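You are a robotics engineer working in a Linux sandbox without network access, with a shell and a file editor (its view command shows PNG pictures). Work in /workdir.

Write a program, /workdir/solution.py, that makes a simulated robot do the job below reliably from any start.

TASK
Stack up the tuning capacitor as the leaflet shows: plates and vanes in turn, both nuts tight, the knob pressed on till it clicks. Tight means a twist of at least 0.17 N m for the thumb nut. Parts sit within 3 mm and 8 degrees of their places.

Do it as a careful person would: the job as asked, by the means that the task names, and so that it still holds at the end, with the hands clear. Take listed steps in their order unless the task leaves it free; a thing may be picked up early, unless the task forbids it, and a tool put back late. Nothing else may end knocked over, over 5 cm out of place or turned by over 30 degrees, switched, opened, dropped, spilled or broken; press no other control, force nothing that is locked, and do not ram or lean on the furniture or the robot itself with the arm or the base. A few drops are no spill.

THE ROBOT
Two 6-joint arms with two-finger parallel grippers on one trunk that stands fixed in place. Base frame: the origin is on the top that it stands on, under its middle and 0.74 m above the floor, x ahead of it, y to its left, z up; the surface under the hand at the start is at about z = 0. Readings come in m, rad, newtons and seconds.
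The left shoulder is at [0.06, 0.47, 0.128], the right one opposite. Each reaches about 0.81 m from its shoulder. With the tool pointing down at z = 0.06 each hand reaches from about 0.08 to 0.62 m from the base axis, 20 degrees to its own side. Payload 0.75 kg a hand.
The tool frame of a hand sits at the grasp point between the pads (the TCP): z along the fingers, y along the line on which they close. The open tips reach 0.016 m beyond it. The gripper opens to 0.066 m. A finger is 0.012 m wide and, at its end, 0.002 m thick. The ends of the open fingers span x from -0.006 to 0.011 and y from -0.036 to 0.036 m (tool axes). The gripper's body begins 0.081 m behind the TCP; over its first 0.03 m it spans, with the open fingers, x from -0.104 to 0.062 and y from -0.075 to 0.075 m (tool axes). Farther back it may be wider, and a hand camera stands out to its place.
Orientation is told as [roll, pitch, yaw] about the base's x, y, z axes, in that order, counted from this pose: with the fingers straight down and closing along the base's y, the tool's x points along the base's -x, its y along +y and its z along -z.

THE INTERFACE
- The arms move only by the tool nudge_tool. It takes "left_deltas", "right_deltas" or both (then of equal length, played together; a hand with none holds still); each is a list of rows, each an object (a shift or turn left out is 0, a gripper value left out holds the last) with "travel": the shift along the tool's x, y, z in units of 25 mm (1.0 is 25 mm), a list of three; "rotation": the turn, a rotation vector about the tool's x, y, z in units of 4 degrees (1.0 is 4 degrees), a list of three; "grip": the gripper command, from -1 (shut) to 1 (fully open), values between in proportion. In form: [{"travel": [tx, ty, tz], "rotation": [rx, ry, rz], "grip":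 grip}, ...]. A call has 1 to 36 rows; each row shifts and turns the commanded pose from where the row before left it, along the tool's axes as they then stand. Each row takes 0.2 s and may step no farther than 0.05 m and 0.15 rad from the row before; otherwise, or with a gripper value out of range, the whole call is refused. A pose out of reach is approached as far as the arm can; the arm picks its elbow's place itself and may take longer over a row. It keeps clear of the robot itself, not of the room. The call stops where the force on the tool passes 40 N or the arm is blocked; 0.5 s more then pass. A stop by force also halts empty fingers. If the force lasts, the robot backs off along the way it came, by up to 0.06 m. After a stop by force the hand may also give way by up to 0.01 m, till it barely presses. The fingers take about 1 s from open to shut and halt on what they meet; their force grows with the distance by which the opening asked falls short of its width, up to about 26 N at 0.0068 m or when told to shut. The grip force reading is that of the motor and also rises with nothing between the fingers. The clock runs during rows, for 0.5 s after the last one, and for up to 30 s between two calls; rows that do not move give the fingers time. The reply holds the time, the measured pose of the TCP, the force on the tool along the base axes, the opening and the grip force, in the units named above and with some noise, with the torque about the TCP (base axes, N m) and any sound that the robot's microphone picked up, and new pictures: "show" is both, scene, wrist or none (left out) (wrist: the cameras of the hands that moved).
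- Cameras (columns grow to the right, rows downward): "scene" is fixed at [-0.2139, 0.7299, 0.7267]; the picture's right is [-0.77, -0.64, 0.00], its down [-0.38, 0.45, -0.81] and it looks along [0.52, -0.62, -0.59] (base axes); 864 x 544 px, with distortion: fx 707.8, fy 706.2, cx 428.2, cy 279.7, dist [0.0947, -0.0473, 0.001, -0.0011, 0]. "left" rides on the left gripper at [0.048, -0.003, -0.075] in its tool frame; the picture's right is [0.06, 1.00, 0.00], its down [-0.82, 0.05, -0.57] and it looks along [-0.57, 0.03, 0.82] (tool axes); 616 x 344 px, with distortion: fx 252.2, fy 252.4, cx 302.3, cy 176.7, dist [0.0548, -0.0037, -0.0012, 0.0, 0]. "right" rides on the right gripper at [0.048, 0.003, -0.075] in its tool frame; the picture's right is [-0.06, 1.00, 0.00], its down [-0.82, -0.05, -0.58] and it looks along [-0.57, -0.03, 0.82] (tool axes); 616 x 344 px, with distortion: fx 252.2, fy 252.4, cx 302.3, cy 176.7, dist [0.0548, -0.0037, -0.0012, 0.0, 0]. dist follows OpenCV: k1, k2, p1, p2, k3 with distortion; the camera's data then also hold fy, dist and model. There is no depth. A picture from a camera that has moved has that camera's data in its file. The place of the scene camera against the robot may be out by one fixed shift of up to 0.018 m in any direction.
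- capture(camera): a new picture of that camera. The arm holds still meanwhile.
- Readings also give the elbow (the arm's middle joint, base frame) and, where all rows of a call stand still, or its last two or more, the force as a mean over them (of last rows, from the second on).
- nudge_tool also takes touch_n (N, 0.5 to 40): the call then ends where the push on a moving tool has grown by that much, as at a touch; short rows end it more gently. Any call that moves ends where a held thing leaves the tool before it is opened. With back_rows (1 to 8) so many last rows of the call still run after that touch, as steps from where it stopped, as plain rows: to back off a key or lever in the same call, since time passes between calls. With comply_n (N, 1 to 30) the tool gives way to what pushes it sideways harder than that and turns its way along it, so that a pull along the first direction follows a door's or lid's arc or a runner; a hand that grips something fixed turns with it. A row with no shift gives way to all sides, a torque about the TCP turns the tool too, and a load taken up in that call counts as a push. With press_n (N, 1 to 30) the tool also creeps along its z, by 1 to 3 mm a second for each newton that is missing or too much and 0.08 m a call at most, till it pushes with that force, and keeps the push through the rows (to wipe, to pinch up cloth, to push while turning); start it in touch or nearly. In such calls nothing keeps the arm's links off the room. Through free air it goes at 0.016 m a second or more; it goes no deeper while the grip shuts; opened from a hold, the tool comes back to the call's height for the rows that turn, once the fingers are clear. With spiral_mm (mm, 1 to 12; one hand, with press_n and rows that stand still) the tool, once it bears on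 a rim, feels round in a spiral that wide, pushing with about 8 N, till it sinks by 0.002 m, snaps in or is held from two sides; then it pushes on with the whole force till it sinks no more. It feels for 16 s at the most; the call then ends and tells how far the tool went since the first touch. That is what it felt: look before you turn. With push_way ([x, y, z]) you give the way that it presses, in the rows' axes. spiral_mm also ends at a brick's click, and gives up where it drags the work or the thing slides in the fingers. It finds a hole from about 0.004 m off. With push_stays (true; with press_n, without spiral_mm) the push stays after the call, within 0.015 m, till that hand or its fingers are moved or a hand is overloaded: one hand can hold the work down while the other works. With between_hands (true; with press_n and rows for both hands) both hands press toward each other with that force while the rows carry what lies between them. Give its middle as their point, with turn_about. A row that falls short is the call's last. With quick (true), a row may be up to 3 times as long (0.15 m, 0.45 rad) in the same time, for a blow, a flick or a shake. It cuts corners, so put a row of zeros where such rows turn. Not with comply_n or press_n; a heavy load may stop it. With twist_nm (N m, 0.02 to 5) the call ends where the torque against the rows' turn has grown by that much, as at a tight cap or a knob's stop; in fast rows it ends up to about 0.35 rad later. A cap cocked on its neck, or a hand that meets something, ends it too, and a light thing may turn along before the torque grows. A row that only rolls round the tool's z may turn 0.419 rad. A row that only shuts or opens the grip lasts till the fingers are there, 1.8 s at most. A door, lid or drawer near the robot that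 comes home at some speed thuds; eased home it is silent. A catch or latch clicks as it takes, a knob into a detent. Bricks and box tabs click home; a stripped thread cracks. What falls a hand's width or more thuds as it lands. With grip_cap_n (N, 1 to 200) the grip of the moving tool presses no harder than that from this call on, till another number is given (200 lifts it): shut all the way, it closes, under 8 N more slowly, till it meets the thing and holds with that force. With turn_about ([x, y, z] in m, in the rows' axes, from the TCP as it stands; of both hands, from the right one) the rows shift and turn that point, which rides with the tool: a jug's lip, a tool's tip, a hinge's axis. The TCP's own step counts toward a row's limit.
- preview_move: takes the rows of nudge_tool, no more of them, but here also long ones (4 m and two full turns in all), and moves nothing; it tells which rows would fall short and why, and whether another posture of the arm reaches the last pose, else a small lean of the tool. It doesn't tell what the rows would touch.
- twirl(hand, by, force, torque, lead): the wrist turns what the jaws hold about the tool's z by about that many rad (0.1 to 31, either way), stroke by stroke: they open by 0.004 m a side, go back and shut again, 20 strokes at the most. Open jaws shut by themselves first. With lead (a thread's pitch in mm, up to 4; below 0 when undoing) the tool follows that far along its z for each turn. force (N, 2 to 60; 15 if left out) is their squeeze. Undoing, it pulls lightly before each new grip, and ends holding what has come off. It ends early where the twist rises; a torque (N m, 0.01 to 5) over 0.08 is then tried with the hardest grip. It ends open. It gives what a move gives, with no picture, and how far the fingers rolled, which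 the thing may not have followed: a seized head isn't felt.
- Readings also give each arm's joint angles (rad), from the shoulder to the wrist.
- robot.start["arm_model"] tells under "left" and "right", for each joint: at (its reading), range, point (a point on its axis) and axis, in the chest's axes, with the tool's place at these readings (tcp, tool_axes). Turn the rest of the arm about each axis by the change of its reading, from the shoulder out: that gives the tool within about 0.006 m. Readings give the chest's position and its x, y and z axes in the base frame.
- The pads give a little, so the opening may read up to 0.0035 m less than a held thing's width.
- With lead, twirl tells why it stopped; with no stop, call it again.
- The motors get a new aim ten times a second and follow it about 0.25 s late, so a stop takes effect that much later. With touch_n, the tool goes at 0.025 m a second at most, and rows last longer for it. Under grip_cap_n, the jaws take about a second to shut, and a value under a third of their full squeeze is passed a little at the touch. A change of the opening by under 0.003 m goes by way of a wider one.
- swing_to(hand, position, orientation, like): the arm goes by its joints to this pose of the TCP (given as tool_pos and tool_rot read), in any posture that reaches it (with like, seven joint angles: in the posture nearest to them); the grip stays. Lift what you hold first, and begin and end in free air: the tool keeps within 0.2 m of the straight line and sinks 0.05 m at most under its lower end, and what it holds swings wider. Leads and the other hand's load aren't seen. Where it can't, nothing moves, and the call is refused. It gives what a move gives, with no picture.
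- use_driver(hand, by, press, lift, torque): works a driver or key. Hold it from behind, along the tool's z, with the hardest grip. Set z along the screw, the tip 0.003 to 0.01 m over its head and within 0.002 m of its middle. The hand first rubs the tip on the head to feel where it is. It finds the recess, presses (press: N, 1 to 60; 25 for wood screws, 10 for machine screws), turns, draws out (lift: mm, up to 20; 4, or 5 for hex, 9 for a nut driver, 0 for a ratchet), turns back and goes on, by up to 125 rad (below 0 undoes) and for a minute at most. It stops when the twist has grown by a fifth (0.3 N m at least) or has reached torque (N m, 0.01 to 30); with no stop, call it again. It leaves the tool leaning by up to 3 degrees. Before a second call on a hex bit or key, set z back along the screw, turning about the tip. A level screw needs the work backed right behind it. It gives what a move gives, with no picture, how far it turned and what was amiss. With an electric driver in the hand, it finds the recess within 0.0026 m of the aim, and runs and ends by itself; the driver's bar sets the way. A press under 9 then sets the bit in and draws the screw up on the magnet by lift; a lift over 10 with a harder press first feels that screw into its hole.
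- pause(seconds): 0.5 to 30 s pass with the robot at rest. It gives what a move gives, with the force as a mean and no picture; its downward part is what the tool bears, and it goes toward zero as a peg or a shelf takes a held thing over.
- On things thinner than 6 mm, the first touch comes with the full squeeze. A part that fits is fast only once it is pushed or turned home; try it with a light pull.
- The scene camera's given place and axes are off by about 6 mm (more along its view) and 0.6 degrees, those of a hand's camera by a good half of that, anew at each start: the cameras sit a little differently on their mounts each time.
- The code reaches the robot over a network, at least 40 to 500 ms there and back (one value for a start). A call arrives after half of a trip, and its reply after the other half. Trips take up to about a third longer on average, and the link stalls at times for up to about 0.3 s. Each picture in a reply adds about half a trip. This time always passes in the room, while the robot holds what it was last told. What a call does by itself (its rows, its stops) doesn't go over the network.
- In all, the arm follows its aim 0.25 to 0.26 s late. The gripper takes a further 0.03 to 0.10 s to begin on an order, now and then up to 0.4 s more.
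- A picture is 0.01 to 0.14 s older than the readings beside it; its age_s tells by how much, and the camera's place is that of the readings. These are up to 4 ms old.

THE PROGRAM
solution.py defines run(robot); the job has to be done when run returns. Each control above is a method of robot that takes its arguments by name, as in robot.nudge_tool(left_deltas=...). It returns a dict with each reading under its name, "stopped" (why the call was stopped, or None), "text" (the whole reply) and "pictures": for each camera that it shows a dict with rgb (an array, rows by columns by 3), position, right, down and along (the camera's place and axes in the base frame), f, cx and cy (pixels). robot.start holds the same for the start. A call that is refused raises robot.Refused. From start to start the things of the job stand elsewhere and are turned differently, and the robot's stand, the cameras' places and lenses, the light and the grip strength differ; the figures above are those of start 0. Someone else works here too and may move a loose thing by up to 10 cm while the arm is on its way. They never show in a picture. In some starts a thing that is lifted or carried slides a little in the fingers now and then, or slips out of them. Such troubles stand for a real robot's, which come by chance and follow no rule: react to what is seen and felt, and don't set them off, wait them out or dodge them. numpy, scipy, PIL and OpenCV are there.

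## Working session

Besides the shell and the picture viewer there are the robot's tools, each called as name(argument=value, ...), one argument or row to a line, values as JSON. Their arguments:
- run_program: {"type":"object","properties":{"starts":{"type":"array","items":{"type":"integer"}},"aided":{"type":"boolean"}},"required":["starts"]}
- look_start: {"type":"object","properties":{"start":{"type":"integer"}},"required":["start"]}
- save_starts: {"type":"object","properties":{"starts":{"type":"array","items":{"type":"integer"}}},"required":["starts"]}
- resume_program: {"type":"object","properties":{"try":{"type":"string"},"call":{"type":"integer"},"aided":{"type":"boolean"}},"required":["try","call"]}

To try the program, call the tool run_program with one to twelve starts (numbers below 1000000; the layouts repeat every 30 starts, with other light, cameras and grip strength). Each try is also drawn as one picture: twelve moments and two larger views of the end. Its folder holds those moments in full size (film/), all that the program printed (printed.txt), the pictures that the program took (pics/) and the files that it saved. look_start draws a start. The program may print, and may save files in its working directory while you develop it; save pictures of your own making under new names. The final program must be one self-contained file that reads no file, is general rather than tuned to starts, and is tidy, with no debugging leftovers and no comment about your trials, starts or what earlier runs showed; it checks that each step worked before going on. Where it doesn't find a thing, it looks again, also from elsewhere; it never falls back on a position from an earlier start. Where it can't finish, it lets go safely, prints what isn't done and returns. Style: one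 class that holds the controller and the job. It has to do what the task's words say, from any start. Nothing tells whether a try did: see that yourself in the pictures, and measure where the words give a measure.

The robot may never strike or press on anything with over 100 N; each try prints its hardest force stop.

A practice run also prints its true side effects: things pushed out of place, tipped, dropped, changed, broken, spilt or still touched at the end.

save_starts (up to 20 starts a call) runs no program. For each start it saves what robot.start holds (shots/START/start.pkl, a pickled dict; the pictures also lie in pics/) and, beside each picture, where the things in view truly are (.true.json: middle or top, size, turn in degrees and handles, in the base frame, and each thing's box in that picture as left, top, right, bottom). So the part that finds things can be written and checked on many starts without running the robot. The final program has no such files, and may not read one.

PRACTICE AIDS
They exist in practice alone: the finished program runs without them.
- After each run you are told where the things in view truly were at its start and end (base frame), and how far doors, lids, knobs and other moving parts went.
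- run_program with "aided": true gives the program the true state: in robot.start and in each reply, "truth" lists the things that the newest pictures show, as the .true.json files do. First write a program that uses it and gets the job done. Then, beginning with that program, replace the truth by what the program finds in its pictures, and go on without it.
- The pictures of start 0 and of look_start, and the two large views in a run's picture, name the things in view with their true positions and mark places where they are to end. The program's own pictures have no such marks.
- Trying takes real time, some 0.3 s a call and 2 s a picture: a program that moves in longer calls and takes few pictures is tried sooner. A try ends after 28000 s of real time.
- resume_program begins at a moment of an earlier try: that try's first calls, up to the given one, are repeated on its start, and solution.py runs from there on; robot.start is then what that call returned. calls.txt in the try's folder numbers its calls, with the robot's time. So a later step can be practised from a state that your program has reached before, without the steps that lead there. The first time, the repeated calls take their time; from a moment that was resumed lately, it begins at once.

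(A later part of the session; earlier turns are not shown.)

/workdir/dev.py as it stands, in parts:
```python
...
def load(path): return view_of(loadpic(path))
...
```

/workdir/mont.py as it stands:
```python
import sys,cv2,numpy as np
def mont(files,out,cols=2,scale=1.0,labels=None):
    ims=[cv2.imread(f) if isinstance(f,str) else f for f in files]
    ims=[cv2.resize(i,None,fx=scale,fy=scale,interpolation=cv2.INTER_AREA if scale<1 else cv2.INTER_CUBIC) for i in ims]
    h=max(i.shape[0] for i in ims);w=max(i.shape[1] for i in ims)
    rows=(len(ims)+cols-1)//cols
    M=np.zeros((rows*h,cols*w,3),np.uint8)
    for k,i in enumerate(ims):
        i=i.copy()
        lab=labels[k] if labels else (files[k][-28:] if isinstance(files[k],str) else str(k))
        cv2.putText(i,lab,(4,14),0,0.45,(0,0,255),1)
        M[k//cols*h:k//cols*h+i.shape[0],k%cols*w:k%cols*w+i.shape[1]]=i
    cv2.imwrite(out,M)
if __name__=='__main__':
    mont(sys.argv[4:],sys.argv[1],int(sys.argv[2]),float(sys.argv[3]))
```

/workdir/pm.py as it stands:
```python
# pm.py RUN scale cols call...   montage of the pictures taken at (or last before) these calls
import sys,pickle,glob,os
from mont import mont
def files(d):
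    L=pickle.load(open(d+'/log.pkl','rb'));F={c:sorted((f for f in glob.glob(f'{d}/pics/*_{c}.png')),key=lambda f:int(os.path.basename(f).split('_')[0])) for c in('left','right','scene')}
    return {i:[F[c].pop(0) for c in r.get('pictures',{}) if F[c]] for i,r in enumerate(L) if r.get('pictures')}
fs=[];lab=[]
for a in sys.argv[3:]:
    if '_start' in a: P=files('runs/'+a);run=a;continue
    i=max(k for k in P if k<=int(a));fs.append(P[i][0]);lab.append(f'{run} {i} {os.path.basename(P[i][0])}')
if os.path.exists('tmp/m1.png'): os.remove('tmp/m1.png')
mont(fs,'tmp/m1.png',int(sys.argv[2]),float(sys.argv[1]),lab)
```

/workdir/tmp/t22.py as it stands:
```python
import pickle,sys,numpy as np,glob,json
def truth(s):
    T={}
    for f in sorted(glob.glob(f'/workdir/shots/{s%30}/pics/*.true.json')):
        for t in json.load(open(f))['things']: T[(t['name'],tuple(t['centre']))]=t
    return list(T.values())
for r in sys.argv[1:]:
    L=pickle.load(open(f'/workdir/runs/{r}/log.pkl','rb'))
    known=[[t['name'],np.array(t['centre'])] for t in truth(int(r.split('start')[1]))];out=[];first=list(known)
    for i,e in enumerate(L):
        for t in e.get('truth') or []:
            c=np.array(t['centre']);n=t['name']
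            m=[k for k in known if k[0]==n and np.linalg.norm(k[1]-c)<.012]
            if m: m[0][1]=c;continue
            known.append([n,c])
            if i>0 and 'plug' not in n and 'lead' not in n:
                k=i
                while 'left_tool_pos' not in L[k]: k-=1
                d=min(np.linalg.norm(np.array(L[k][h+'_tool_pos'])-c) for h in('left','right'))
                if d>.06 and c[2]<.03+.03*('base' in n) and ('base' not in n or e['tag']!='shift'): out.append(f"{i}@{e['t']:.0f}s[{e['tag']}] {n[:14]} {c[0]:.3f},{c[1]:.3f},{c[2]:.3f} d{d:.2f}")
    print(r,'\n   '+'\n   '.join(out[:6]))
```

run_program(
  starts=[28,11,18,9,14,20,23,24],
  aided=true,
)

```text
start 28: the program ran to its end; ended at 1583 s after 534 calls; force stops 0; side effects: none; picture: runs/026_start28/film.png
truly, at the start (base frame, m): capacitor base middle [0.335, -0.047, 0.051], turned -10.0 degrees; notched plate middle [0.242, 0.375, 0.016], turned 103.0 degrees; notched plate middle [0.226, 0.19, 0.018], turned -155.0 degrees; notched plate middle [0.121, 0.127, 0.006], turned -95.0 degrees; notched plate middle [0.467, 0.31, 0.01], turned 94.0 degrees; ceramic end plate middle [0.394, 0.144, 0.019], turned 115.0 degrees; brass vane middle [0.192, -0.105, 0.006], turned 171.0 degrees; brass vane middle [0.445, -0.432, 0.015], turned -75.0 degrees; brass vane middle [0.255, -0.351, 0.015], turned -136.0 degrees; brass vane middle [0.529, -0.337, 0.006], turned 56.0 degrees; red collar middle [0.367, -0.181, 0.009], turned 0.0 degrees; thumb nut middle [0.187, -0.181, 0.008], turned -144.0 degrees; thumb nut middle [0.332, -0.346, 0.016], turned -155.0 degrees; fluted black knob middle [0.126, -0.258, 0.01], turned -146.0 degrees; vane board middle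 [0.32, -0.31, 0.005], turned -90.0 degrees; plate board middle [0.317, 0.232, 0.008], turned -89.0 degrees
truly, at the end (base frame, m): capacitor base middle [0.322, -0.036, 0.051], turned -17.0 degrees; notched plate middle [0.326, -0.024, 0.053], turned -17.0 degrees; notched plate middle [0.326, -0.024, 0.029], turned -17.0 degrees; notched plate middle [0.326, -0.024, 0.041], turned -17.0 degrees; notched plate middle [0.325, -0.023, 0.064], turned -17.0 degrees; ceramic end plate middle [0.322, -0.035, 0.074], turned -17.0 degrees; brass vane middle [0.332, -0.052, 0.041], turned -17.0 degrees; brass vane middle [0.332, -0.052, 0.064], turned -17.0 degrees; brass vane middle [0.332, -0.052, 0.053], turned -17.0 degrees; brass vane middle [0.332, -0.052, 0.029], turned -17.0 degrees; thumb nut middle [0.372, -0.037, 0.085], turned -132.0 degrees; thumb nut middle [0.28, -0.009, 0.085], turned 124.0 degrees; fluted black knob middle [0.318, -0.048, 0.1], turned -135.0 degrees; yellow test lead middle [0.313, 0.432, 0.003]; blue test lead middle [0.32, -0.51, 0.003]; vane board middle [0.322, -0.307, 0.005], turned -90.0 degrees
The capacitor is stacked, both nuts are tight and the knob has clicked.

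start 11: the program ran to its end; ended at 1372 s after 500 calls; force stops 0; side effects: none; picture: runs/026_start11/film.png
truly, at the start (base frame, m): capacitor base middle [0.349, -0.072, 0.051], turned -97.0 degrees; notched plate middle [0.414, 0.229, 0.015], turned 87.0 degrees; notched plate middle [0.408, 0.095, 0.009], turned 178.0 degrees; notched plate middle [0.307, 0.134, 0.017], turned 86.0 degrees; notched plate middle [0.44, 0.382, 0.007], turned -175.0 degrees; ceramic end plate middle [0.33, 0.411, 0.01], turned 89.0 degrees; brass vane middle [0.48, -0.104, 0.006], turned 90.0 degrees; brass vane middle [0.476, -0.297, 0.015], turned -14.0 degrees; brass vane middle [0.518, -0.413, 0.012], turned 11.0 degrees; brass vane middle [0.175, -0.078, 0.006], turned 70.0 degrees; red collar middle [0.179, -0.257, 0.005], turned -48.0 degrees; thumb nut middle [0.284, -0.302, 0.016], turned -87.0 degrees; thumb nut middle [0.219, -0.353, 0.012], turned 88.0 degrees; fluted black knob middle [0.278, -0.428, 0.019], turned 30.0 degrees; plate board middle [0.355, 0.234, 0.008], turned -90.0 degrees; vane board middle [0.374, -0.311, 0.005], turned -92.0 degrees
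truly, at the end (base frame, m): capacitor base middle [0.286, -0.038, 0.051], turned -97.0 degrees; notched plate middle [0.299, -0.04, 0.053], turned -97.0 degrees; notched plate middle [0.299, -0.04, 0.041], turned -97.0 degrees; notched plate middle [0.299, -0.04, 0.029], turned -97.0 degrees; notched plate middle [0.299, -0.04, 0.064], turned -97.0 degrees; ceramic end plate middle [0.286, -0.038, 0.074], turned -97.0 degrees; brass vane middle [0.272, -0.051, 0.053], turned -97.0 degrees; brass vane middle [0.272, -0.051, 0.041], turned -97.0 degrees; brass vane middle [0.272, -0.051, 0.064], turned -97.0 degrees; brass vane middle [0.272, -0.05, 0.029], turned -96.0 degrees; red collar middle [0.273, -0.037, 0.083], turned -56.0 degrees; thumb nut middle [0.305, 0.008, 0.085], turned 83.0 degrees; thumb nut middle [0.294, -0.087, 0.085], turned -68.0 degrees; fluted black knob middle [0.274, -0.037, 0.1], turned 94.0 degrees; yellow test lead middle [0.369, 0.421, 0.003]; yellow plug middle [0.245, 0.448, 0.007], turned -90.0 degrees
The capacitor is stacked, both nuts are tight and the knob has clicked.

start 18: the program ran to its end; ended at 1445 s after 456 calls; force stops 0; side effects: none; picture: runs/026_start18/film.png
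truly, at the start (base frame, m): capacitor base middle [0.417, -0.019, 0.051], turned -32.0 degrees; notched plate middle [0.2, 0.352, 0.015], turned 141.0 degrees; notched plate middle [0.203, 0.08, 0.01], turned -74.0 degrees; notched plate middle [0.167, -0.115, 0.006], turned 145.0 degrees; notched plate middle [0.453, 0.348, 0.018], turned 89.0 degrees; ceramic end plate middle [0.377, 0.15, 0.02], turned -177.0 degrees; brass vane middle [0.3, -0.187, 0.014], turned 169.0 degrees; brass vane middle [0.171, -0.32, 0.006], turned -179.0 degrees; brass vane middle [0.177, -0.222, 0.006], turned 117.0 degrees; brass vane middle [0.377, -0.279, 0.015], turned 7.0 degrees; red collar middle [0.482, -0.183, 0.01], turned 96.0 degrees; thumb nut middle [0.448, -0.437, 0.011], turned 58.0 degrees; thumb nut middle [0.274, 0.04, 0.007], turned -13.0 degrees; fluted black knob middle [0.387, -0.397, 0.019], turned 126.0 degrees; plate board middle [0.342, 0.222, 0.008], turned -88.0 degrees; vane board middle [0.37, -0.31, 0.005], turned -90.0 degrees
truly, at the end (base frame, m): capacitor base middle [0.33, -0.026, 0.051], turned -31.0 degrees; notched plate middle [0.337, -0.015, 0.053], turned -31.0 degrees; notched plate middle [0.336, -0.015, 0.064], turned -31.0 degrees; notched plate middle [0.336, -0.015, 0.029], turned -31.0 degrees; notched plate middle [0.336, -0.015, 0.041], turned -31.0 degrees; ceramic end plate middle [0.33, -0.025, 0.074], turned -31.0 degrees; brass vane middle [0.336, -0.044, 0.053], turned -31.0 degrees; brass vane middle [0.336, -0.044, 0.041], turned -31.0 degrees; brass vane middle [0.336, -0.043, 0.029], turned -31.0 degrees; brass vane middle [0.336, -0.044, 0.064], turned -31.0 degrees; red collar middle [0.324, -0.036, 0.083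], turned 103.0 degrees; thumb nut middle [0.378, -0.039, 0.085], turned -118.0 degrees; thumb nut middle [0.296, 0.011, 0.085], turned -79.0 degrees; fluted black knob middle [0.324, -0.037, 0.1], turned -176.0 degrees; yellow plug middle [0.246, 0.393, 0.007], turned -90.0 degrees; yellow test lead middle [0.37, 0.42, 0.003]
The capacitor is stacked, both nuts are tight and the knob has clicked.

start 9: the program ran to its end; ended at 1266 s after 457 calls; force stops 0; side effects: none; picture: runs/026_start9/film.png
truly, at the start (base frame, m): capacitor base middle [0.182, -0.044, 0.051], turned 89.0 degrees; notched plate middle [0.299, 0.35, 0.022], turned 0.0 degrees; notched plate middle [0.376, 0.448, 0.011], turned 80.0 degrees; notched plate middle [0.45, 0.226, 0.021], turned 133.0 degrees; notched plate middle [0.193, 0.33, 0.006], turned -94.0 degrees; ceramic end plate middle [0.181, 0.198, 0.004], turned -92.0 degrees; brass vane middle [0.267, -0.281, 0.015], turned -119.0 degrees; brass vane middle [0.471, -0.337, 0.015], turned 22.0 degrees; brass vane middle [0.468, -0.082, 0.006], turned -77.0 degrees; brass vane middle [0.363, -0.284, 0.015], turned 179.0 degrees; red collar middle [0.36, 0.003, 0.005], turned 37.0 degrees; thumb nut middle [0.448, 0.071, 0.007], turned 86.0 degrees; thumb nut middle [0.174, -0.394, 0.007], turned -157.0 degrees; fluted black knob middle [0.37, -0.388, 0.019], turned -162.0 degrees; yellow test lead middle [0.369, 0.471, 0.003]; red test lead middle [0.369, 0.58, 0.003]
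truly, at the end (base frame, m): capacitor base middle [0.182, -0.044, 0.051], turned 89.0 degrees; notched plate middle [0.169, -0.043, 0.041], turned 89.0 degrees; notched plate middle [0.169, -0.043, 0.053], turned 89.0 degrees; notched plate middle [0.169, -0.043, 0.029], turned 89.0 degrees; notched plate middle [0.169, -0.044, 0.065], turned 89.0 degrees; ceramic end plate middle [0.182, -0.044, 0.074], turned 90.0 degrees; brass vane middle [0.195, -0.03, 0.041], turned 89.0 degrees; brass vane middle [0.195, -0.03, 0.065], turned 89.0 degrees; brass vane middle [0.195, -0.03, 0.029], turned 88.0 degrees; thumb nut middle [0.167, -0.092, 0.085], turned -60.0 degrees; thumb nut middle [0.169, 0.004, 0.085], turned 166.0 degrees; fluted black knob middle [0.194, -0.044, 0.1], turned -75.0 degrees; blue plug middle [0.246, -0.432, 0.007], turned -90.0 degrees; blue test lead middle [0.37, -0.46, 0.003]; yellow plug middle [0.246, 0.443, 0.007], turned -90.0 degrees; blue plug middle [0.246, -0.487, 0.007], turned -90.0 degrees
The capacitor is stacked, both nuts are tight and the knob has clicked.

start 14: the program ran to its end; ended at 1391 s after 506 calls; force stops 0; side effects: none; picture: runs/026_start14/film.png
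truly, at the start (base frame, m): capacitor base middle [0.359, -0.009, 0.051], turned -90.0 degrees; notched plate middle [0.214, 0.389, 0.013], turned -94.0 degrees; notched plate middle [0.189, -0.025, 0.006], turned 149.0 degrees; notched plate middle [0.326, 0.439, 0.01], turned -153.0 degrees; notched plate middle [0.426, 0.221, 0.021], turned -144.0 degrees; ceramic end plate middle [0.181, 0.183, 0.012], turned -33.0 degrees; brass vane middle [0.336, -0.33, 0.015], turned -81.0 degrees; brass vane middle [0.491, -0.315, 0.015], turned 52.0 degrees; brass vane middle [0.335, -0.22, 0.015], turned 109.0 degrees; brass vane middle [0.157, -0.262, 0.006], turned -14.0 degrees; red collar middle [0.275, -0.419, 0.005], turned -33.0 degrees; thumb nut middle [0.32, -0.145, 0.016], turned -19.0 degrees; thumb nut middle [0.471, -0.049, 0.007], turned -37.0 degrees; fluted black knob middle [0.495, -0.126, 0.015], turned 29.0 degrees; plate board middle [0.37, 0.268, 0.008], turned -93.0 degrees; vane board middle [0.37, -0.26, 0.005], turned -90.0 degrees
truly, at the end (base frame, m): capacitor base middle [0.351, -0.011, 0.051], turned -90.0 degrees; notched plate middle [0.364, -0.012, 0.041], turned -90.0 degrees; notched plate middle [0.364, -0.011, 0.064], turned -90.0 degrees; notched plate middle [0.364, -0.011, 0.029], turned -90.0 degrees; notched plate middle [0.364, -0.012, 0.053], turned -90.0 degrees; ceramic end plate middle [0.351, -0.011, 0.074], turned -90.0 degrees; brass vane middle [0.338, -0.025, 0.029], turned -90.0 degrees; brass vane middle [0.338, -0.025, 0.053], turned -90.0 degrees; brass vane middle [0.338, -0.025, 0.064], turned -90.0 degrees; brass vane middle [0.338, -0.025, 0.041], turned -90.0 degrees; red collar middle [0.338,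 -0.011, 0.083], turned -3.0 degrees; thumb nut middle [0.364, 0.037, 0.085], turned -92.0 degrees; thumb nut middle [0.365, -0.059, 0.085], turned -128.0 degrees; fluted black knob middle [0.339, -0.011, 0.1], turned 93.0 degrees; blue plug middle [0.282, -0.449, 0.007], turned -115.0 degrees; yellow plug middle [0.246, 0.444, 0.007], turned -89.0 degrees
The capacitor is stacked, both nuts are tight and the knob has clicked.

start 20: the program ran to its end; ended at 792 s after 280 calls; force stops 0; side effects: none; picture: runs/026_start20/film.png
truly, at the start (base frame, m): capacitor base middle [0.213, 0.059, 0.051], turned 30.0 degrees; notched plate middle [0.256, 0.406, 0.022], turned -161.0 degrees; notched plate middle [0.249, 0.32, 0.022], turned 0.0 degrees; notched plate middle [0.286, 0.252, 0.02], turned -10.0 degrees; notched plate middle [0.375, 0.477, 0.012], turned 86.0 degrees; ceramic end plate middle [0.401, 0.279, 0.013], turned 87.0 degrees; brass vane middle [0.321, -0.117, 0.015], turned -18.0 degrees; brass vane middle [0.396, -0.248, 0.015], turned -88.0 degrees; brass vane middle [0.41, 0.074, 0.006], turned -65.0 degrees; brass vane middle [0.296, -0.27, 0.015], turned -169.0 degrees; red collar middle [0.092, -0.234, 0.005], turned -176.0 degrees; thumb nut middle [0.583, -0.204, 0.007], turned 116.0 degrees; thumb nut middle [0.192, -0.079, 0.011], turned -10.0 degrees; fluted black knob middle [0.13, -0.287, 0.01], turned 15.0 degrees; plate board middle [0.32, 0.32, 0.008], turned -90.0 degrees; vane board middle [0.303, -0.202, 0.005], turned -88.0 degrees
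truly, at the end (base frame, m): capacitor base middle [0.213, 0.059, 0.051], turned 30.0 degrees; notched plate middle [0.206, 0.071, 0.053], turned 30.0 degrees; notched plate middle [0.206, 0.071, 0.029], turned 29.0 degrees; notched plate middle [0.206, 0.071, 0.065], turned 30.0 degrees; notched plate middle [0.206, 0.071, 0.041], turned 29.0 degrees; ceramic end plate middle [0.404, 0.279, 0.013], turned 87.0 degrees; brass vane middle [0.231, 0.056, 0.053], turned 30.0 degrees; brass vane middle [0.231, 0.056, 0.065], turned 30.0 degrees; brass vane middle [0.231, 0.056, 0.029], turned 29.0 degrees; brass vane middle [0.231, 0.055, 0.041], turned 28.0 degrees; red collar middle [0.092, -0.234, 0.005], turned -176.0 degrees; thumb nut middle [0.583, -0.204, 0.007], turned 116.0 degrees; thumb nut middle [0.192, -0.079, 0.011], turned -10.0 degrees; fluted black knob middle [0.13, -0.287, 0.01], turned 15.0 degrees; blue test lead middle [0.319, -0.41, 0.003]; plate board middle [0.323, 0.319, 0.008], turned -90.0 degrees
Not done: the end plate could not be put on; still to go on: end plate, collar, thumb nut, thumb nut, knob

start 23: the program ran to its end; ended at 1240 s after 443 calls; force stops 0; side effects: none; picture: runs/026_start23/film.png
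truly, at the start (base frame, m): capacitor base middle [0.333, 0.07, 0.051], turned 178.0 degrees; notched plate middle [0.311, 0.481, 0.009], turned 147.0 degrees; notched plate middle [0.249, 0.319, 0.022], turned 0.0 degrees; notched plate middle [0.132, 0.254, 0.006], turned -67.0 degrees; notched plate middle [0.472, 0.36, 0.015], turned 146.0 degrees; ceramic end plate middle [0.372, 0.211, 0.018], turned -45.0 degrees; brass vane middle [0.419, -0.158, 0.015], turned 145.0 degrees; brass vane middle [0.385, -0.292, 0.015], turned -179.0 degrees; brass vane middle [0.255, -0.15, 0.015], turned 128.0 degrees; brass vane middle [0.315, -0.297, 0.015], turned 175.0 degrees; red collar middle [0.103, 0.014, 0.005], turned 84.0 degrees; thumb nut middle [0.158, 0.034, 0.007], turned 19.0 degrees; thumb nut middle [0.463, -0.311, 0.011], turned -146.0 degrees; fluted black knob middle [0.192, -0.251, 0.019], turned 30.0 degrees; blue test lead middle [0.319, -0.41, 0.003]; vane board middle [0.314, -0.211, 0.005], turned -89.0 degrees
truly, at the end (base frame, m): capacitor base middle [0.303, -0.004, 0.051], turned 178.0 degrees; notched plate middle [0.303, -0.017, 0.064], turned 178.0 degrees; notched plate middle [0.303, -0.017, 0.053], turned 178.0 degrees; notched plate middle [0.303, -0.017, 0.041], turned 178.0 degrees; notched plate middle [0.303, -0.017, 0.029], turned 178.0 degrees; ceramic end plate middle [0.303, -0.004, 0.074], turned 178.0 degrees; brass vane middle [0.289, 0.009, 0.041], turned 177.0 degrees; brass vane middle [0.289, 0.008, 0.064], turned 179.0 degrees; brass vane middle [0.289, 0.009, 0.053], turned 179.0 degrees; brass vane middle [0.289, 0.008, 0.029], turned 179.0 degrees; red collar middle [0.304, 0.008, 0.083], turned 144.0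 degrees; thumb nut middle [0.351, -0.019, 0.085], turned -125.0 degrees; thumb nut middle [0.255, -0.016, 0.085], turned 163.0 degrees; fluted black knob middle [0.304, 0.008, 0.1], turned 28.0 degrees; blue test lead middle [0.319, -0.41, 0.003]; blue plug middle [0.196, -0.437, 0.007], turned -90.0 degrees
The capacitor is stacked, both nuts are tight and the knob has clicked.

start 24: the program ran to its end; ended at 1260 s after 481 calls; force stops 0; side effects: none; picture: runs/026_start24/film.png
truly, at the start (base frame, m): capacitor base middle [0.36, 0.082, 0.051], turned 38.0 degrees; notched plate middle [0.26, 0.415, 0.02], turned 11.0 degrees; notched plate middle [0.246, 0.265, 0.022], turned 27.0 degrees; notched plate middle [0.155, 0.139, 0.006], turned -81.0 degrees; notched plate middle [0.423, 0.427, 0.02], turned -5.0 degrees; ceramic end plate middle [0.392, 0.247, 0.02], turned 2.0 degrees; brass vane middle [0.109, -0.246, 0.006], turned -65.0 degrees; brass vane middle [0.45, -0.229, 0.015], turned -52.0 degrees; brass vane middle [0.281, -0.119, 0.015], turned -8.0 degrees; brass vane middle [0.31, -0.259, 0.015], turned -90.0 degrees; red collar middle [0.431, -0.337, 0.01], turned 3.0 degrees; thumb nut middle [0.326, -0.202, 0.016], turned -9.0 degrees; thumb nut middle [0.243, -0.35, 0.007], turned -58.0 degrees; fluted black knob middle [0.176, 0.014, 0.01], turned -57.0 degrees; leaflet middle [0.586, 0.111, 0.133], turned -88.0 degrees; vane board middle [0.32, -0.21, 0.005], turned -90.0 degrees
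truly, at the end (base frame, m): capacitor base middle [0.199, 0.004, 0.051], turned 34.0 degrees; notched plate middle [0.191, 0.015, 0.064], turned 34.0 degrees; notched plate middle [0.191, 0.015, 0.053], turned 34.0 degrees; notched plate middle [0.191, 0.015, 0.029], turned 34.0 degrees; notched plate middle [0.191, 0.015, 0.041], turned 34.0 degrees; ceramic end plate middle [0.198, 0.003, 0.074], turned 34.0 degrees; brass vane middle [0.217, 0.001, 0.064], turned 34.0 degrees; red collar middle [0.205, -0.006, 0.083], turned -13.0 degrees; thumb nut middle [0.23, 0.042, 0.085], turned -75.0 degrees; thumb nut middle [0.151, -0.012, 0.085], turned -178.0 degrees; fluted black knob middle [0.205, -0.006, 0.1], turned -81.0 degrees; blue test lead middle [0.319, -0.41, 0.003]; blue plug middle [0.196, -0.437, 0.007], turned -90.0 degrees; blue plug middle [0.196, -0.383, 0.007], turned -90.0 degrees; plate board middle [0.32, 0.318, 0.008], turned -88.0 degrees; yellow test lead middle [0.32, 0.52, 0.003]
The capacitor is stacked, both nuts are tight and the knob has clicked.
```

```bash
cd /workdir; python3 st.py $(ls runs | grep ^026) | sed 's/@[0-9]*\/[0-9]*:/:/g' | cut -c1-400; grep -E "=====|grasp |shut|locate|cannot|settle" runs/026_start20/trace.txt | awk '$1>=205' | cut -c1-150 | head -48; for s in 9 28; do grep -E "stroke|twist|fast" runs/026_start$s/trace.txt | cut -c1-130 | grep -v "stroke [0-4]"; done
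```

```text
026_start11 BccfPULLcc| 0pl:G57+gpo| 1va:gpo| 2pl:G56+gpo| 3va:gpo| 4pl:G57+G56+gD+gpo| 5va:gpo| 6pl:gD+gpo| 7va:gpo| 8en:gpo| 9co:gpo| 10th:gpssssssssttto| 11th:L+L+G12+G13+gD+gpsssssssttTo| 12kn:gpo END 1372s
026_start14 BccfPULLcc| 0pl:g[slip]L+L+gppo| 1va:gpo| 2pl:G57+gD+gpo| 3va:gpo| 4pl:fgpo| 5va:gpo| 6pl:L+fffgpo| 7va:gpo| 8en:gpo| 9co:gpo| 10th:gD+gppsssssssttTo| 11th:gD+gppsssssssTTo| 12kn:gD+gpo END 1391s
026_start18 BccfgDPULLcc| 0pl:gpo| 1va:L+gpo| 2pl:G57+gpo| 3va:gpo| 4pl:gpo| 5va:gpo| 6pl:G55+gD+gpo| 7va:!fgpo| 8en:gpo| 9co:gD+gD+gpo| 10th:gppsssssssTTo| 11th:G39+gppsssssssttto| 12kn:gpo END 1444s
026_start20 B!ccf| 0pl:gpo| 1va:gpo| 2pl:L+gpo| 3va:gpo| 4pl:gpo| 5va:gpo| 6pl:fgpo| 7va:gpo| 8en:G65+G64+G64+G64+G65+G64+G64+G65+G64+G65+G64+G64 END 792s
026_start23 BccfPULLcc| 0pl:gpo| 1va:L+gpo| 2pl:gpo| 3va:gpo| 4pl:gpo| 5va:gpo| 6pl:gpppo| 7va:fgpo| 8en:gpo| 9co:gpo| 10th:gD+gpsssssssstTo| 11th:gD+gppppssssssstTo| 12kn:gpo END 1240s
026_start24 BccfgDPULLcc| 0pl:gpo| 1va:gpo| 2pl:gpo| 3va:L+gpo| 4pl:gppo| 5va:gpo| 6pl:gpo| 7va:fgpo| 8en:gppo| 9co:gpo| 10th:gppD+gpssssssssssttto| 11th:gppssssssstttooo| 12kn:gpo END 1260s
026_start28 BccfPULLcc| 0pl:gpo| 1va:gpo| 2pl:gpo| 3va:gpo| 4pl:gD+G56+gpo| 5va:gpo| 6pl:G57+gD+gpo| 7va:gpo| 8en:gpo| 9co:G10+gD+gpo| 10th:gpsssssssttto| 11th:G0+L+fffgpsssssssttTo| 12kn:gD+gD+gpo END 1583s
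026_start9 Bccf| 0pl:gpo| 1va:gpo| 2pl:gpo| 3va:gpo| 4pl:gpo| 5va:gpo| 6pl:gpppo| 7va:gpo| 8en:gpo| 9co:gpo| 10th:gD+gpsssssssstttosttto| 11th:gD+gpsssssssTTo| 12kn:gppo END 1266s
206 628s settle 2 [-1.5 0.3 -1.0]
207 630s at grasp [0.0322 -0.1619 0.0074] [0.1 -0.7 -7.3 -6.8 -1.8 -2.3] (-5.70 3.60 17.90)
207 630s shut 0.0643 0.0540
209 634s ===== 8 end plate 3
209 634s grasp left 3 0.81 1.62 0.38
210 641s locate end plate (0.96 97 [0.4005 0.2795 0.0116] 0.43)
210 641s grasp left 3 0.81 1.19 0.35
212 644s locate end plate (0.95 97 [0.4003 0.2798 0.0117] 0.25)
214 649s settle 2 [-0.9205 -0.2765 -0.3113]
215 651s at grasp [0.0650 0.1508 0.0045] [0.8 -1.6 -6.9 5.5 1.1 3.1] (-5.30 1.80 17.60)
215 651s shut 0.0643 0.0540
217 655s ===== 8 end plate 4
217 655s grasp left 13 1.35 1.78 0.28
218 657s locate end plate (0.98 170 [0.4007 0.2794 0.0115] 0.12)
218 657s grasp left 13 1.35 1.76 0.27
220 660s locate end plate (0.97 170 [0.4006 0.2794 0.0116] 0.13)
221 663s settle 1 [-1.4 1.0 0.2]
222 665s at grasp [0.0632 0.0500 -0.0265] [-0.1 -0.4 -7.0 11.7 4.5 4.4] (-3.20 0.60 16.30)
222 665s shut 0.0647 0.0540
224 669s ===== 8 end plate 5
224 669s grasp left 14 1.42 2.21 0.23
225 675s locate end plate (0.96 170 [0.4009 0.2778 0.0116] 0.57)
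225 675s grasp left 14 1.43 1.74 0.25
227 678s locate end plate (0.94 170 [0.4006 0.2776 0.0117] 0.45)
228 681s settle 1 [-0.8 1.2 -0.2]
229 683s at grasp [0.0435 -0.0816 0.0170] [0.9 0.5 -7.0 -6.4 2.3 4.9] (-5.60 1.60 18.10)
229 683s shut 0.0641 0.0540
231 687s ===== 8 end plate 6
231 687s grasp left 10 1.91 2.21 0.28
232 689s locate end plate (0.95 170 [0.4010 0.2776 0.0115] 0.53)
232 689s grasp left 10 1.90 2.19 0.30
234 692s locate end plate (0.87 170 [0.4011 0.2776 0.0117] 0.60)
235 695s settle 1 [-0.9808 -0.5335 0.7792]
236 697s at grasp [0.0608 -0.0694 -0.0070] [0.8 0.9 -7.1 -9.6 1.8 8.6] (-5.60 2.00 17.10)
236 697s shut 0.0645 0.0540
238 701s ===== 8 end plate 7
238 701s grasp left 12 2.21 2.49 0.33
239 703s locate end plate (0.96 87 [0.4011 0.2770 0.0117] 0.25)
239 703s grasp left 12 2.20 2.46 0.34
241 706s locate end plate (0.93 87 [0.4013 0.2768 0.0117] 0.34)
242 708s settle 1 [-0.5 1.5 1.0]
243 711s at grasp [0.0607 -0.0976 -0.0004] [1.1 1.4 -7.5 -4.0 1.2 5.8] (-3.40 1.10 15.10)
243 711s shut 0.0650 0.0540
245 714s ===== 8 end plate 8
245 714s grasp left 9 2.11 2.95 0.33
246 721s locate end plate (0.96 170 [0.4016 0.2789 0.0117] 0.60)
246 721s grasp left 9 2.10 2.50 0.31
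248 724s locate end plate (0.92 170 [0.4013 0.2791 0.0115] 0.15)
287 854s stroke 5.64 4.19 0.0241 (-0.0700 -0.0700 0.0900) 19.50 ((0.0850 -99.00 0))
289 863s stroke 6.11 1.85 0.0239 (0.0800 -0.0700 -0.21) 19.60 ((0.0850 96.00 0))
294 871s fast True 0.13 20.50 (-0.0100 0.0600 -0.15) ((0.0850 96.00 0))
300 886s twist True 0.99 0.0237 (0.15 0.0700 0.22) ((0.0850 43.00 0))
306 900s twist True 0.99 0.0239 (0.23 0.12 0.23) ((0.0850 -2.00 0))
312 916s twist True 0.98 0.0239 (0.0000 0.0200 0.29) ((0.0850 -38.00 0))
317 927s fast False 0.69 20.50 (-0.0300 -0.0800 0.0800) ((0.0850 -36.00 0))
330 954s fast True 0.19 20.50 (0.0600 -0.0600 -0.0300) ((0.0850 -36.00 0))
336 968s twist True 0.99 0.0240 (-0.0200 -0.0100 0.24) ((0.0850 -56.00 0))
342 984s twist True 0.99 0.0239 (0.0100 0.0000 0.23) ((0.0840 -64.00 0))
348 998s twist True 0.98 0.0241 (-0.10 -0.0100 0.24) ((0.0840 -70.00 0))
353 1007s fast True 0.14 20.50 (0.0700 0.0200 -0.0600) ((0.0850 -69.00 0))
401 1139s stroke 5.24 2.16 0.0237 (-0.0500 0.0600 0.0700) 20.10 ((0.0860 117.00 0))
403 1149s stroke 5.98 2.34 0.0239 (0.0000 -0.0100 -0.11) 19.60 ((0.0850 -125.00 0))
408 1158s fast True 0.38 20.70 (0.0700 0.0600 -0.15) ((0.0850 -146.00 0))
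414 1173s twist False 0.79 0.0241 (0.19 -0.0200 -0.0100) ((0.0850 -173.00 0))
420 1187s twist False 0.81 0.0234 (-0.0600 -0.0500 -0.20) ((0.0850 158.00 0))
425 1195s fast True 0.0848 20.70 (0.0700 0.0500 -0.13) ((0.0850 166.00 0))
331 994s stroke 5.24 1.36 0.0238 (0.0800 -0.0800 0.0700) 20.10 ((0.0860 160.00 0))
335 1007s stroke 6.07 3.04 0.0225 (0.0400 0.0200 -0.13) 19.70 ((0.0850 -130.00 0))
340 1016s fast True 0.20 20.60 (0.0500 0.0200 -0.18) ((0.0850 -130.00 0))
346 1032s twist True 0.99 0.0240 (-0.10 -0.10 0.21) ((0.0850 -175.00 0))
352 1047s twist True 0.99 0.0238 (-0.0400 -0.21 0.21) ((0.0850 148.00 0))
358 1061s twist True 0.99 0.0241 (-0.0400 -0.12 0.15) ((0.0850 118.00 0))
363 1070s fast True 0.0614 20.60 (0.0800 -0.0300 -0.11) ((0.0850 122.00 0))
444 1377s stroke 5.24 3.10 0.0236 (-0.0300 0.14 0.0900) 19.90 ((0.0860 -85.00 0))
446 1387s stroke 6.08 1.11 0.0240 (0.0500 -0.0800 -0.17) 20.00 ((0.0850 -20.00 0))
451 1396s fast True 0.30 20.70 (0.0400 -0.10 -0.12) ((0.0850 -37.00 0))
457 1411s twist True 0.99 0.0238 (-0.12 0.0700 0.24) ((0.0850 -82.00 0))
463 1425s twist True 0.98 0.0239 (0.0600 -0.17 0.32) ((0.0850 -119.00 0))
469 1440s twist False 0.87 0.0233 (-0.0400 -0.0800 -0.15) ((0.0850 -133.00 0))
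474 1450s fast True 0.26 20.70 (0.0800 -0.0900 -0.17) ((0.0850 -132.00 0))
```

```bash
cd /workdir; python3 pm.py 1.2 2 026_start20 218 220 225 227 | tail -1; python3 - <<'E'
import json,glob
for s in range(30):
    T={}
    for f in sorted(glob.glob(f'/workdir/shots/{s}/pics/*.true.json')):
        for t in json.load(open(f))['things']: T[(t['name'],tuple(t['centre']))]=t
    b=[t for t in T.values() if t['name']=='plate board']
    o=[]
    for t in T.values():
        if t['name'] in('ceramic end plate','notched plate') and b and t['tilt']<8 and .009<t['centre'][2]<.0175: o.append((t['name'][:4],t['centre'],t['yaw'],t['tilt']))
    if o: print(s,b[0]['centre'],b[0]['yaw'],b[0]['size'],o)
E
```

```text
8 [0.32, 0.27, 0.008] -90.0 [0.24, 0.28, 0.016] [('notc', [0.265, 0.244, 0.017], -108.0, 6), ('cera', [0.378, 0.242, 0.017], 80.0, 6)]
11 [0.355, 0.234, 0.008] -90.0 [0.24, 0.28, 0.016] [('notc', [0.414, 0.229, 0.015], 87.0, 0), ('cera', [0.33, 0.411, 0.01], 89.0, 3)]
14 [0.37, 0.268, 0.008] -93.0 [0.24, 0.28, 0.016] [('cera', [0.181, 0.183, 0.012], -33.0, 7)]
15 [0.341, 0.254, 0.008] -82.0 [0.24, 0.28, 0.016] [('notc', [0.201, -0.114, 0.013], -88.0, 3)]
17 [0.319, 0.229, 0.008] -89.0 [0.24, 0.28, 0.016] [('notc', [0.253, 0.169, 0.015], 74.0, 0)]
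20 [0.32, 0.32, 0.008] -90.0 [0.24, 0.28, 0.016] [('cera', [0.401, 0.279, 0.013], 87.0, 0)]
28 [0.317, 0.232, 0.008] -89.0 [0.24, 0.28, 0.016] [('notc', [0.242, 0.375, 0.016], 103.0, 7)]
```

View /workdir/tmp/m1.png

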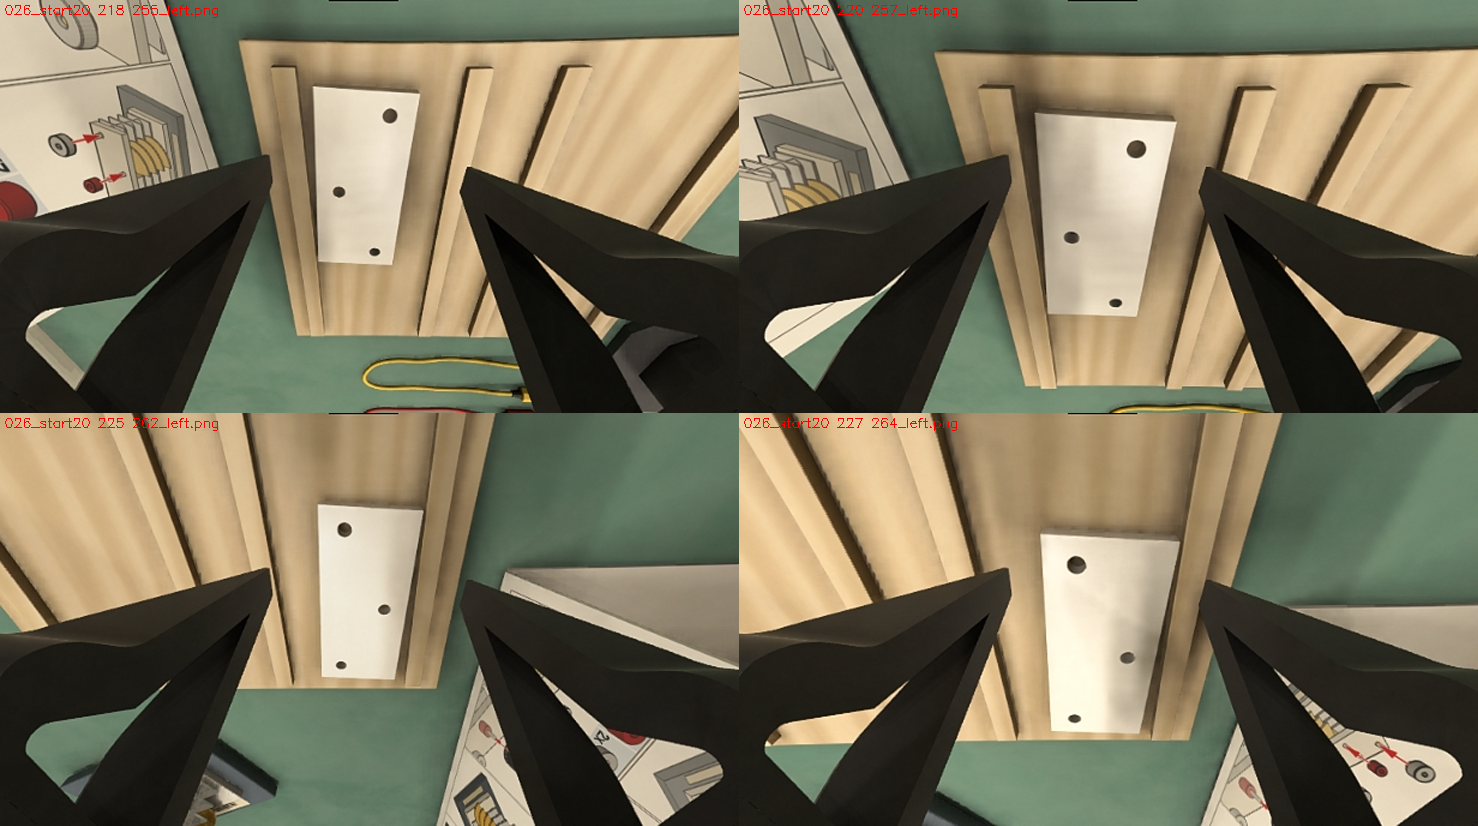

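```bash
cd /workdir; python3 tmp/t22.py $(ls runs | grep -E "^026") | grep -v board | cut -c1-100; for s in 18 20 23 24 14; do echo == $s; grep -E "found (plate|vane)" runs/026_start$s/trace.txt | head -2 | cut -c1-220; grep -B2 "LOST" runs/026_start$s/trace.txt | cut -c1-140; done; echo; awk '/===== 11/{on=1} on' runs/026_start11/trace.txt | grep -E "=====|grasp |shut|locate|LOST|found thumb|put down|load" | head -60 | cut -c1-150
```

```text
026_start11 
   424@1191s[step11] notched plate 0.299,-0.040,0.029 d0.09
026_start14 
   57@260s[step0] notched plate 0.085,-0.062,0.006 d0.21
   64@281s[step0] notched plate 0.391,0.279,0.020 d0.08
026_start18 
   82@360s[step1] brass vane 0.456,-0.329,0.015 d0.10
026_start20 
   65@262s[step2] notched plate 0.304,0.277,0.020 d0.10
026_start23 
   69@292s[step1] brass vane 0.416,-0.247,0.015 d0.07
026_start24 
026_start28 
   
026_start9 
== 18
29 151s found plate 14 ((0.93 [0.2087 0.0822 0.0145]) (0.92 [0.1733 -0.1146 0.0083]) (0.92 [0.4541 0.3506 0.0183]) (0.88 [0.2007 0.3529 0.0141]))
29 151s found vane 9 ((0.92 [0.3818 -0.2768 0.0136]) (0.91 [0.3040 -0.1864 0.0078]) (0.83 [0.1773 -0.3186 0.0079]) (0.80 [0.1816 -0.2205 0.0063]))
82 360s locate vane (0.0764 152 [0.3771 -0.2746 0.0128] 8.95)
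82 360s locate vane (0.11 141 [0.3768 -0.2646 0.0274] 28.47)
83 364s LOST vane [0.3688 -0.2792 0.0094]
== 20
29 142s found plate 17 ((0.93 [0.3738 0.4777 0.0126]) (0.93 [0.2826 0.2518 0.0202]) (0.91 [0.2534 0.4061 0.0206]) (0.91 [0.2459 0.3195 0.0233]))
29 142s found vane 14 ((0.96 [0.4078 0.0708 0.0013]) (0.94 [0.3177 -0.1205 0.0159]) (0.94 [0.3909 -0.2535 0.0150]) (0.92 [0.2894 -0.2736 0.0114]))
64 257s grasp left 1 0.13 0.60 4.83
65 262s locate plate (0.32 290 [0.2977 0.2679 0.0276] 11.62)
65 262s LOST plate [0.2833 0.2523 0.0126]
== 23
28 136s found plate 26 ((0.90 [0.4701 0.3613 0.0155]) (0.87 [0.1282 0.2574 0.0087]) (0.83 [0.2450 0.3216 0.0233]) (0.80 [0.3081 0.4832 0.0143]))
28 136s found vane 13 ((0.92 [0.4157 -0.1578 0.0073]) (0.91 [0.3071 -0.3007 0.0070]) (0.90 [0.3787 -0.2946 0.0102]) (0.53 [0.2465 -0.1510 0.0127]))
69 292s locate vane (0.14 146 [0.3735 -0.2935 0.0139] 3.72)
69 292s locate vane (0.22 154 [0.3902 -0.2815 0.0259] 34.67)
70 295s LOST vane [0.3929 -0.2913 0.0068]
== 24
28 141s found plate 16 ((0.96 [0.4128 0.4354 0.0220]) (0.93 [0.1493 0.1418 0.0088]) (0.92 [0.2382 0.2684 0.0268]) (0.91 [0.2500 0.4199 0.0213]))
28 141s found vane 14 ((0.95 [0.4522 -0.2199 0.0130]) (0.94 [0.3112 -0.2513 0.0101]) (0.94 [0.1109 -0.2440 0.0052]) (0.90 [0.2789 -0.1078 0.0137]))
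123 408s grasp right 4 0.34 0.62 3.08
125 416s locate vane (0.46 161 [0.2780 -0.1068 0.0151] 5.13)
125 416s LOST vane [0.2675 -0.1156 0.0071]
== 14
30 139s found plate 15 ((0.97 [0.4272 0.2230 0.0220]) (0.95 [0.2151 0.3886 0.0182]) (0.91 [0.1915 -0.0254 0.0094]) (0.82 [0.3269 0.4393 0.0162]))
30 139s found vane 12 ((0.98 [0.1587 -0.2617 0.0048]) (0.95 [0.4945 -0.3154 0.0113]) (0.93 [0.3380 -0.3318 0.0102]) (0.85 [0.3371 -0.2244 0.0103]))
57 260s SOUND heard thud
57 260s STOPPED stopped in row 8 (right hand): the held thing left the tool; the commanded pose is now the measured one
57 260s LOST plate [0.2111 -0.0059 0.0000]
--
64 281s locate plate (0.0917 247 [0.4320 0.2208 0.0200] 9.57)
64 281s locate plate (0.15 276 [0.4245 0.2433 0.0103] 27.01)
65 284s LOST plate [0.4271 0.2220 0.0145]
--
203 638s grasp left 26 5.55 12.66 27.43
205 647s locate plate (0.33 265 [0.5544 0.1488 0.0176] 20.78)
205 647s LOST plate [0.5458 0.1556 0.0018]

368 1013s ===== 11 thumb nut 0
368 1013s grasp left 7 3.34 7.59 32.80
370 1021s locate thumb nut (0.18 79 [0.2458 0.4462 -0.0016] 5.16)
374 1042s locate thumb nut (0.53 77 [0.2503 0.4488 0.0197] 91.44)
374 1042s locate thumb nut (0.36 79 [0.2498 0.4527 -0.0044] 81.83)
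374 1042s locate thumb nut (0.49 72 [0.2539 0.4437 0.0173] 122.63)
374 1042s locate thumb nut (0.53 77 [0.2503 0.4488 0.0197] 91.44)
374 1042s LOST thumb nut [0.2332 0.4597 0.0199]
374 1042s ===== 11 thumb nut 1
374 1042s LOST thumb nut [0.1968 -0.6897 0.0296]
374 1042s ===== 11 thumb nut 2
374 1042s grasp right 10 0.0200 0.23 0.90
376 1052s locate thumb nut (0.44 72 [0.2156 -0.3590 0.0353] 80.13)
380 1073s locate thumb nut (0.38 78 [0.2341 -0.3628 0.0199] 107.23)
380 1073s locate thumb nut (0.79 59 [0.2164 -0.3547 0.0139] 87.44)
380 1073s locate thumb nut (0.46 77 [0.2240 -0.3578 0.0157] 94.52)
380 1073s locate thumb nut (0.79 59 [0.2164 -0.3547 0.0139] 87.44)
380 1073s grasp right 13 3.13 7.89 27.39
381 1083s locate thumb nut (0.58 92 [0.2178 -0.3532 0.0107] 88.70)
381 1083s locate thumb nut (0.55 92 [0.2180 -0.3532 0.0101] 88.66)
381 1083s grasp right 13 3.13 7.17 27.39
383 1086s locate thumb nut (0.49 88 [0.2171 -0.3532 0.0125] 88.37)
383 1086s locate thumb nut (0.48 79 [0.2170 -0.3519 0.0041] 86.26)
386 1095s at grasp [0.0000 0.0000 0.0000] [0.4 0.3 0.7 1.5 -1.5 -5.9] (-2.80 0.50 10.40)
387 1096s shut 0.0123 0.0248
389 1100s ===== 11 thumb nut 3
389 1100s grasp right 4 3.08 8.58 1.75
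390 1107s locate thumb nut (0.77 76 [0.2179 -0.3522 0.0163] 86.07)
390 1107s grasp right 3 3.38 7.66 6.18
392 1111s locate thumb nut (0.64 58 [0.2195 -0.3553 0.0091] 90.50)
392 1111s locate thumb nut (0.54 61 [0.2210 -0.3652 0.0077] 89.30)
395 1120s at grasp [0.7 -0.9 -2.5] [-0.4 1.1 1.0 -4.8 -0.9 3.7] (0.90 0.10 1.50)
396 1121s shut 0.0128 0.0248
398 1126s ===== 11 thumb nut 4
398 1126s grasp right 8 4.09 8.77 24.13
399 1131s locate thumb nut (0.77 80 [0.2197 -0.3553 0.0143] 90.75)
399 1131s grasp right 8 4.12 8.64 25.26
401 1134s locate thumb nut (0.77 79 [0.2205 -0.3557 0.0136] 91.11)
404 1142s at grasp [0.1392 -0.4640 -0.1680] [0.3 2.4 0.7 0.4 1.5 -6.4] (-0.80 1.10 2.30)
405 1143s shut 0.0238 0.0248
406 1146s load (0.97 55 [0.9 -0.5 -1.8 -52.5 -27.2 -81.7])
406 1146s put down thumb nut [0.1852 -0.2426 0.0210]
410 1159s ===== 11 thumb nut 5
410 1159s grasp right 11 0.0000 0.19 0.0000
411 1163s locate thumb nut (0.79 72 [0.1824 -0.2424 0.0071] 0.28)
411 1163s grasp right 10 0.0100 0.0900 0.28
413 1166s locate thumb nut (0.74 78 [0.1813 -0.2429 0.0089] 0.69)
416 1174s at grasp [-0.5 -0.3 1.0] [-0.2 0.2 0.2 -1.2 -1.4 -0.8] (1.90 -0.20 1.80)
417 1175s shut 0.0241 0.0248
418 1178s load (0.89 55 [0.0 0.2 0.4 -23.0 43.9 3.5])
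420 1182s load (0.86 55 [-0.3 -0.2 0.3 -2.2 2.7 -0.1])
424 1191s load (0.88 55 [-0.0 0.1 -0.1 -18.1 36.4 39.9])
474 1313s ===== 12 knob 0
474 1313s grasp right 9 0.0400 0.32 1.61
475 1318s locate knob (0.70 46 [0.2766 -0.4275 0.0207] 24.40)
475 1318s grasp right 7 0.64 1.07 24.40
476 1322s locate knob (0.56 65 [0.2763 -0.4292 0.0186] 1.27)
476 1322s locate knob (0.67 65 [0.2766 -0.4290 0.0185] 4.68)
476 1322s grasp right 9 0.12 0.98 4.68
477 1326s locate knob (0.70 53 [0.2775 -0.4279 0.0118] 0.41)
```

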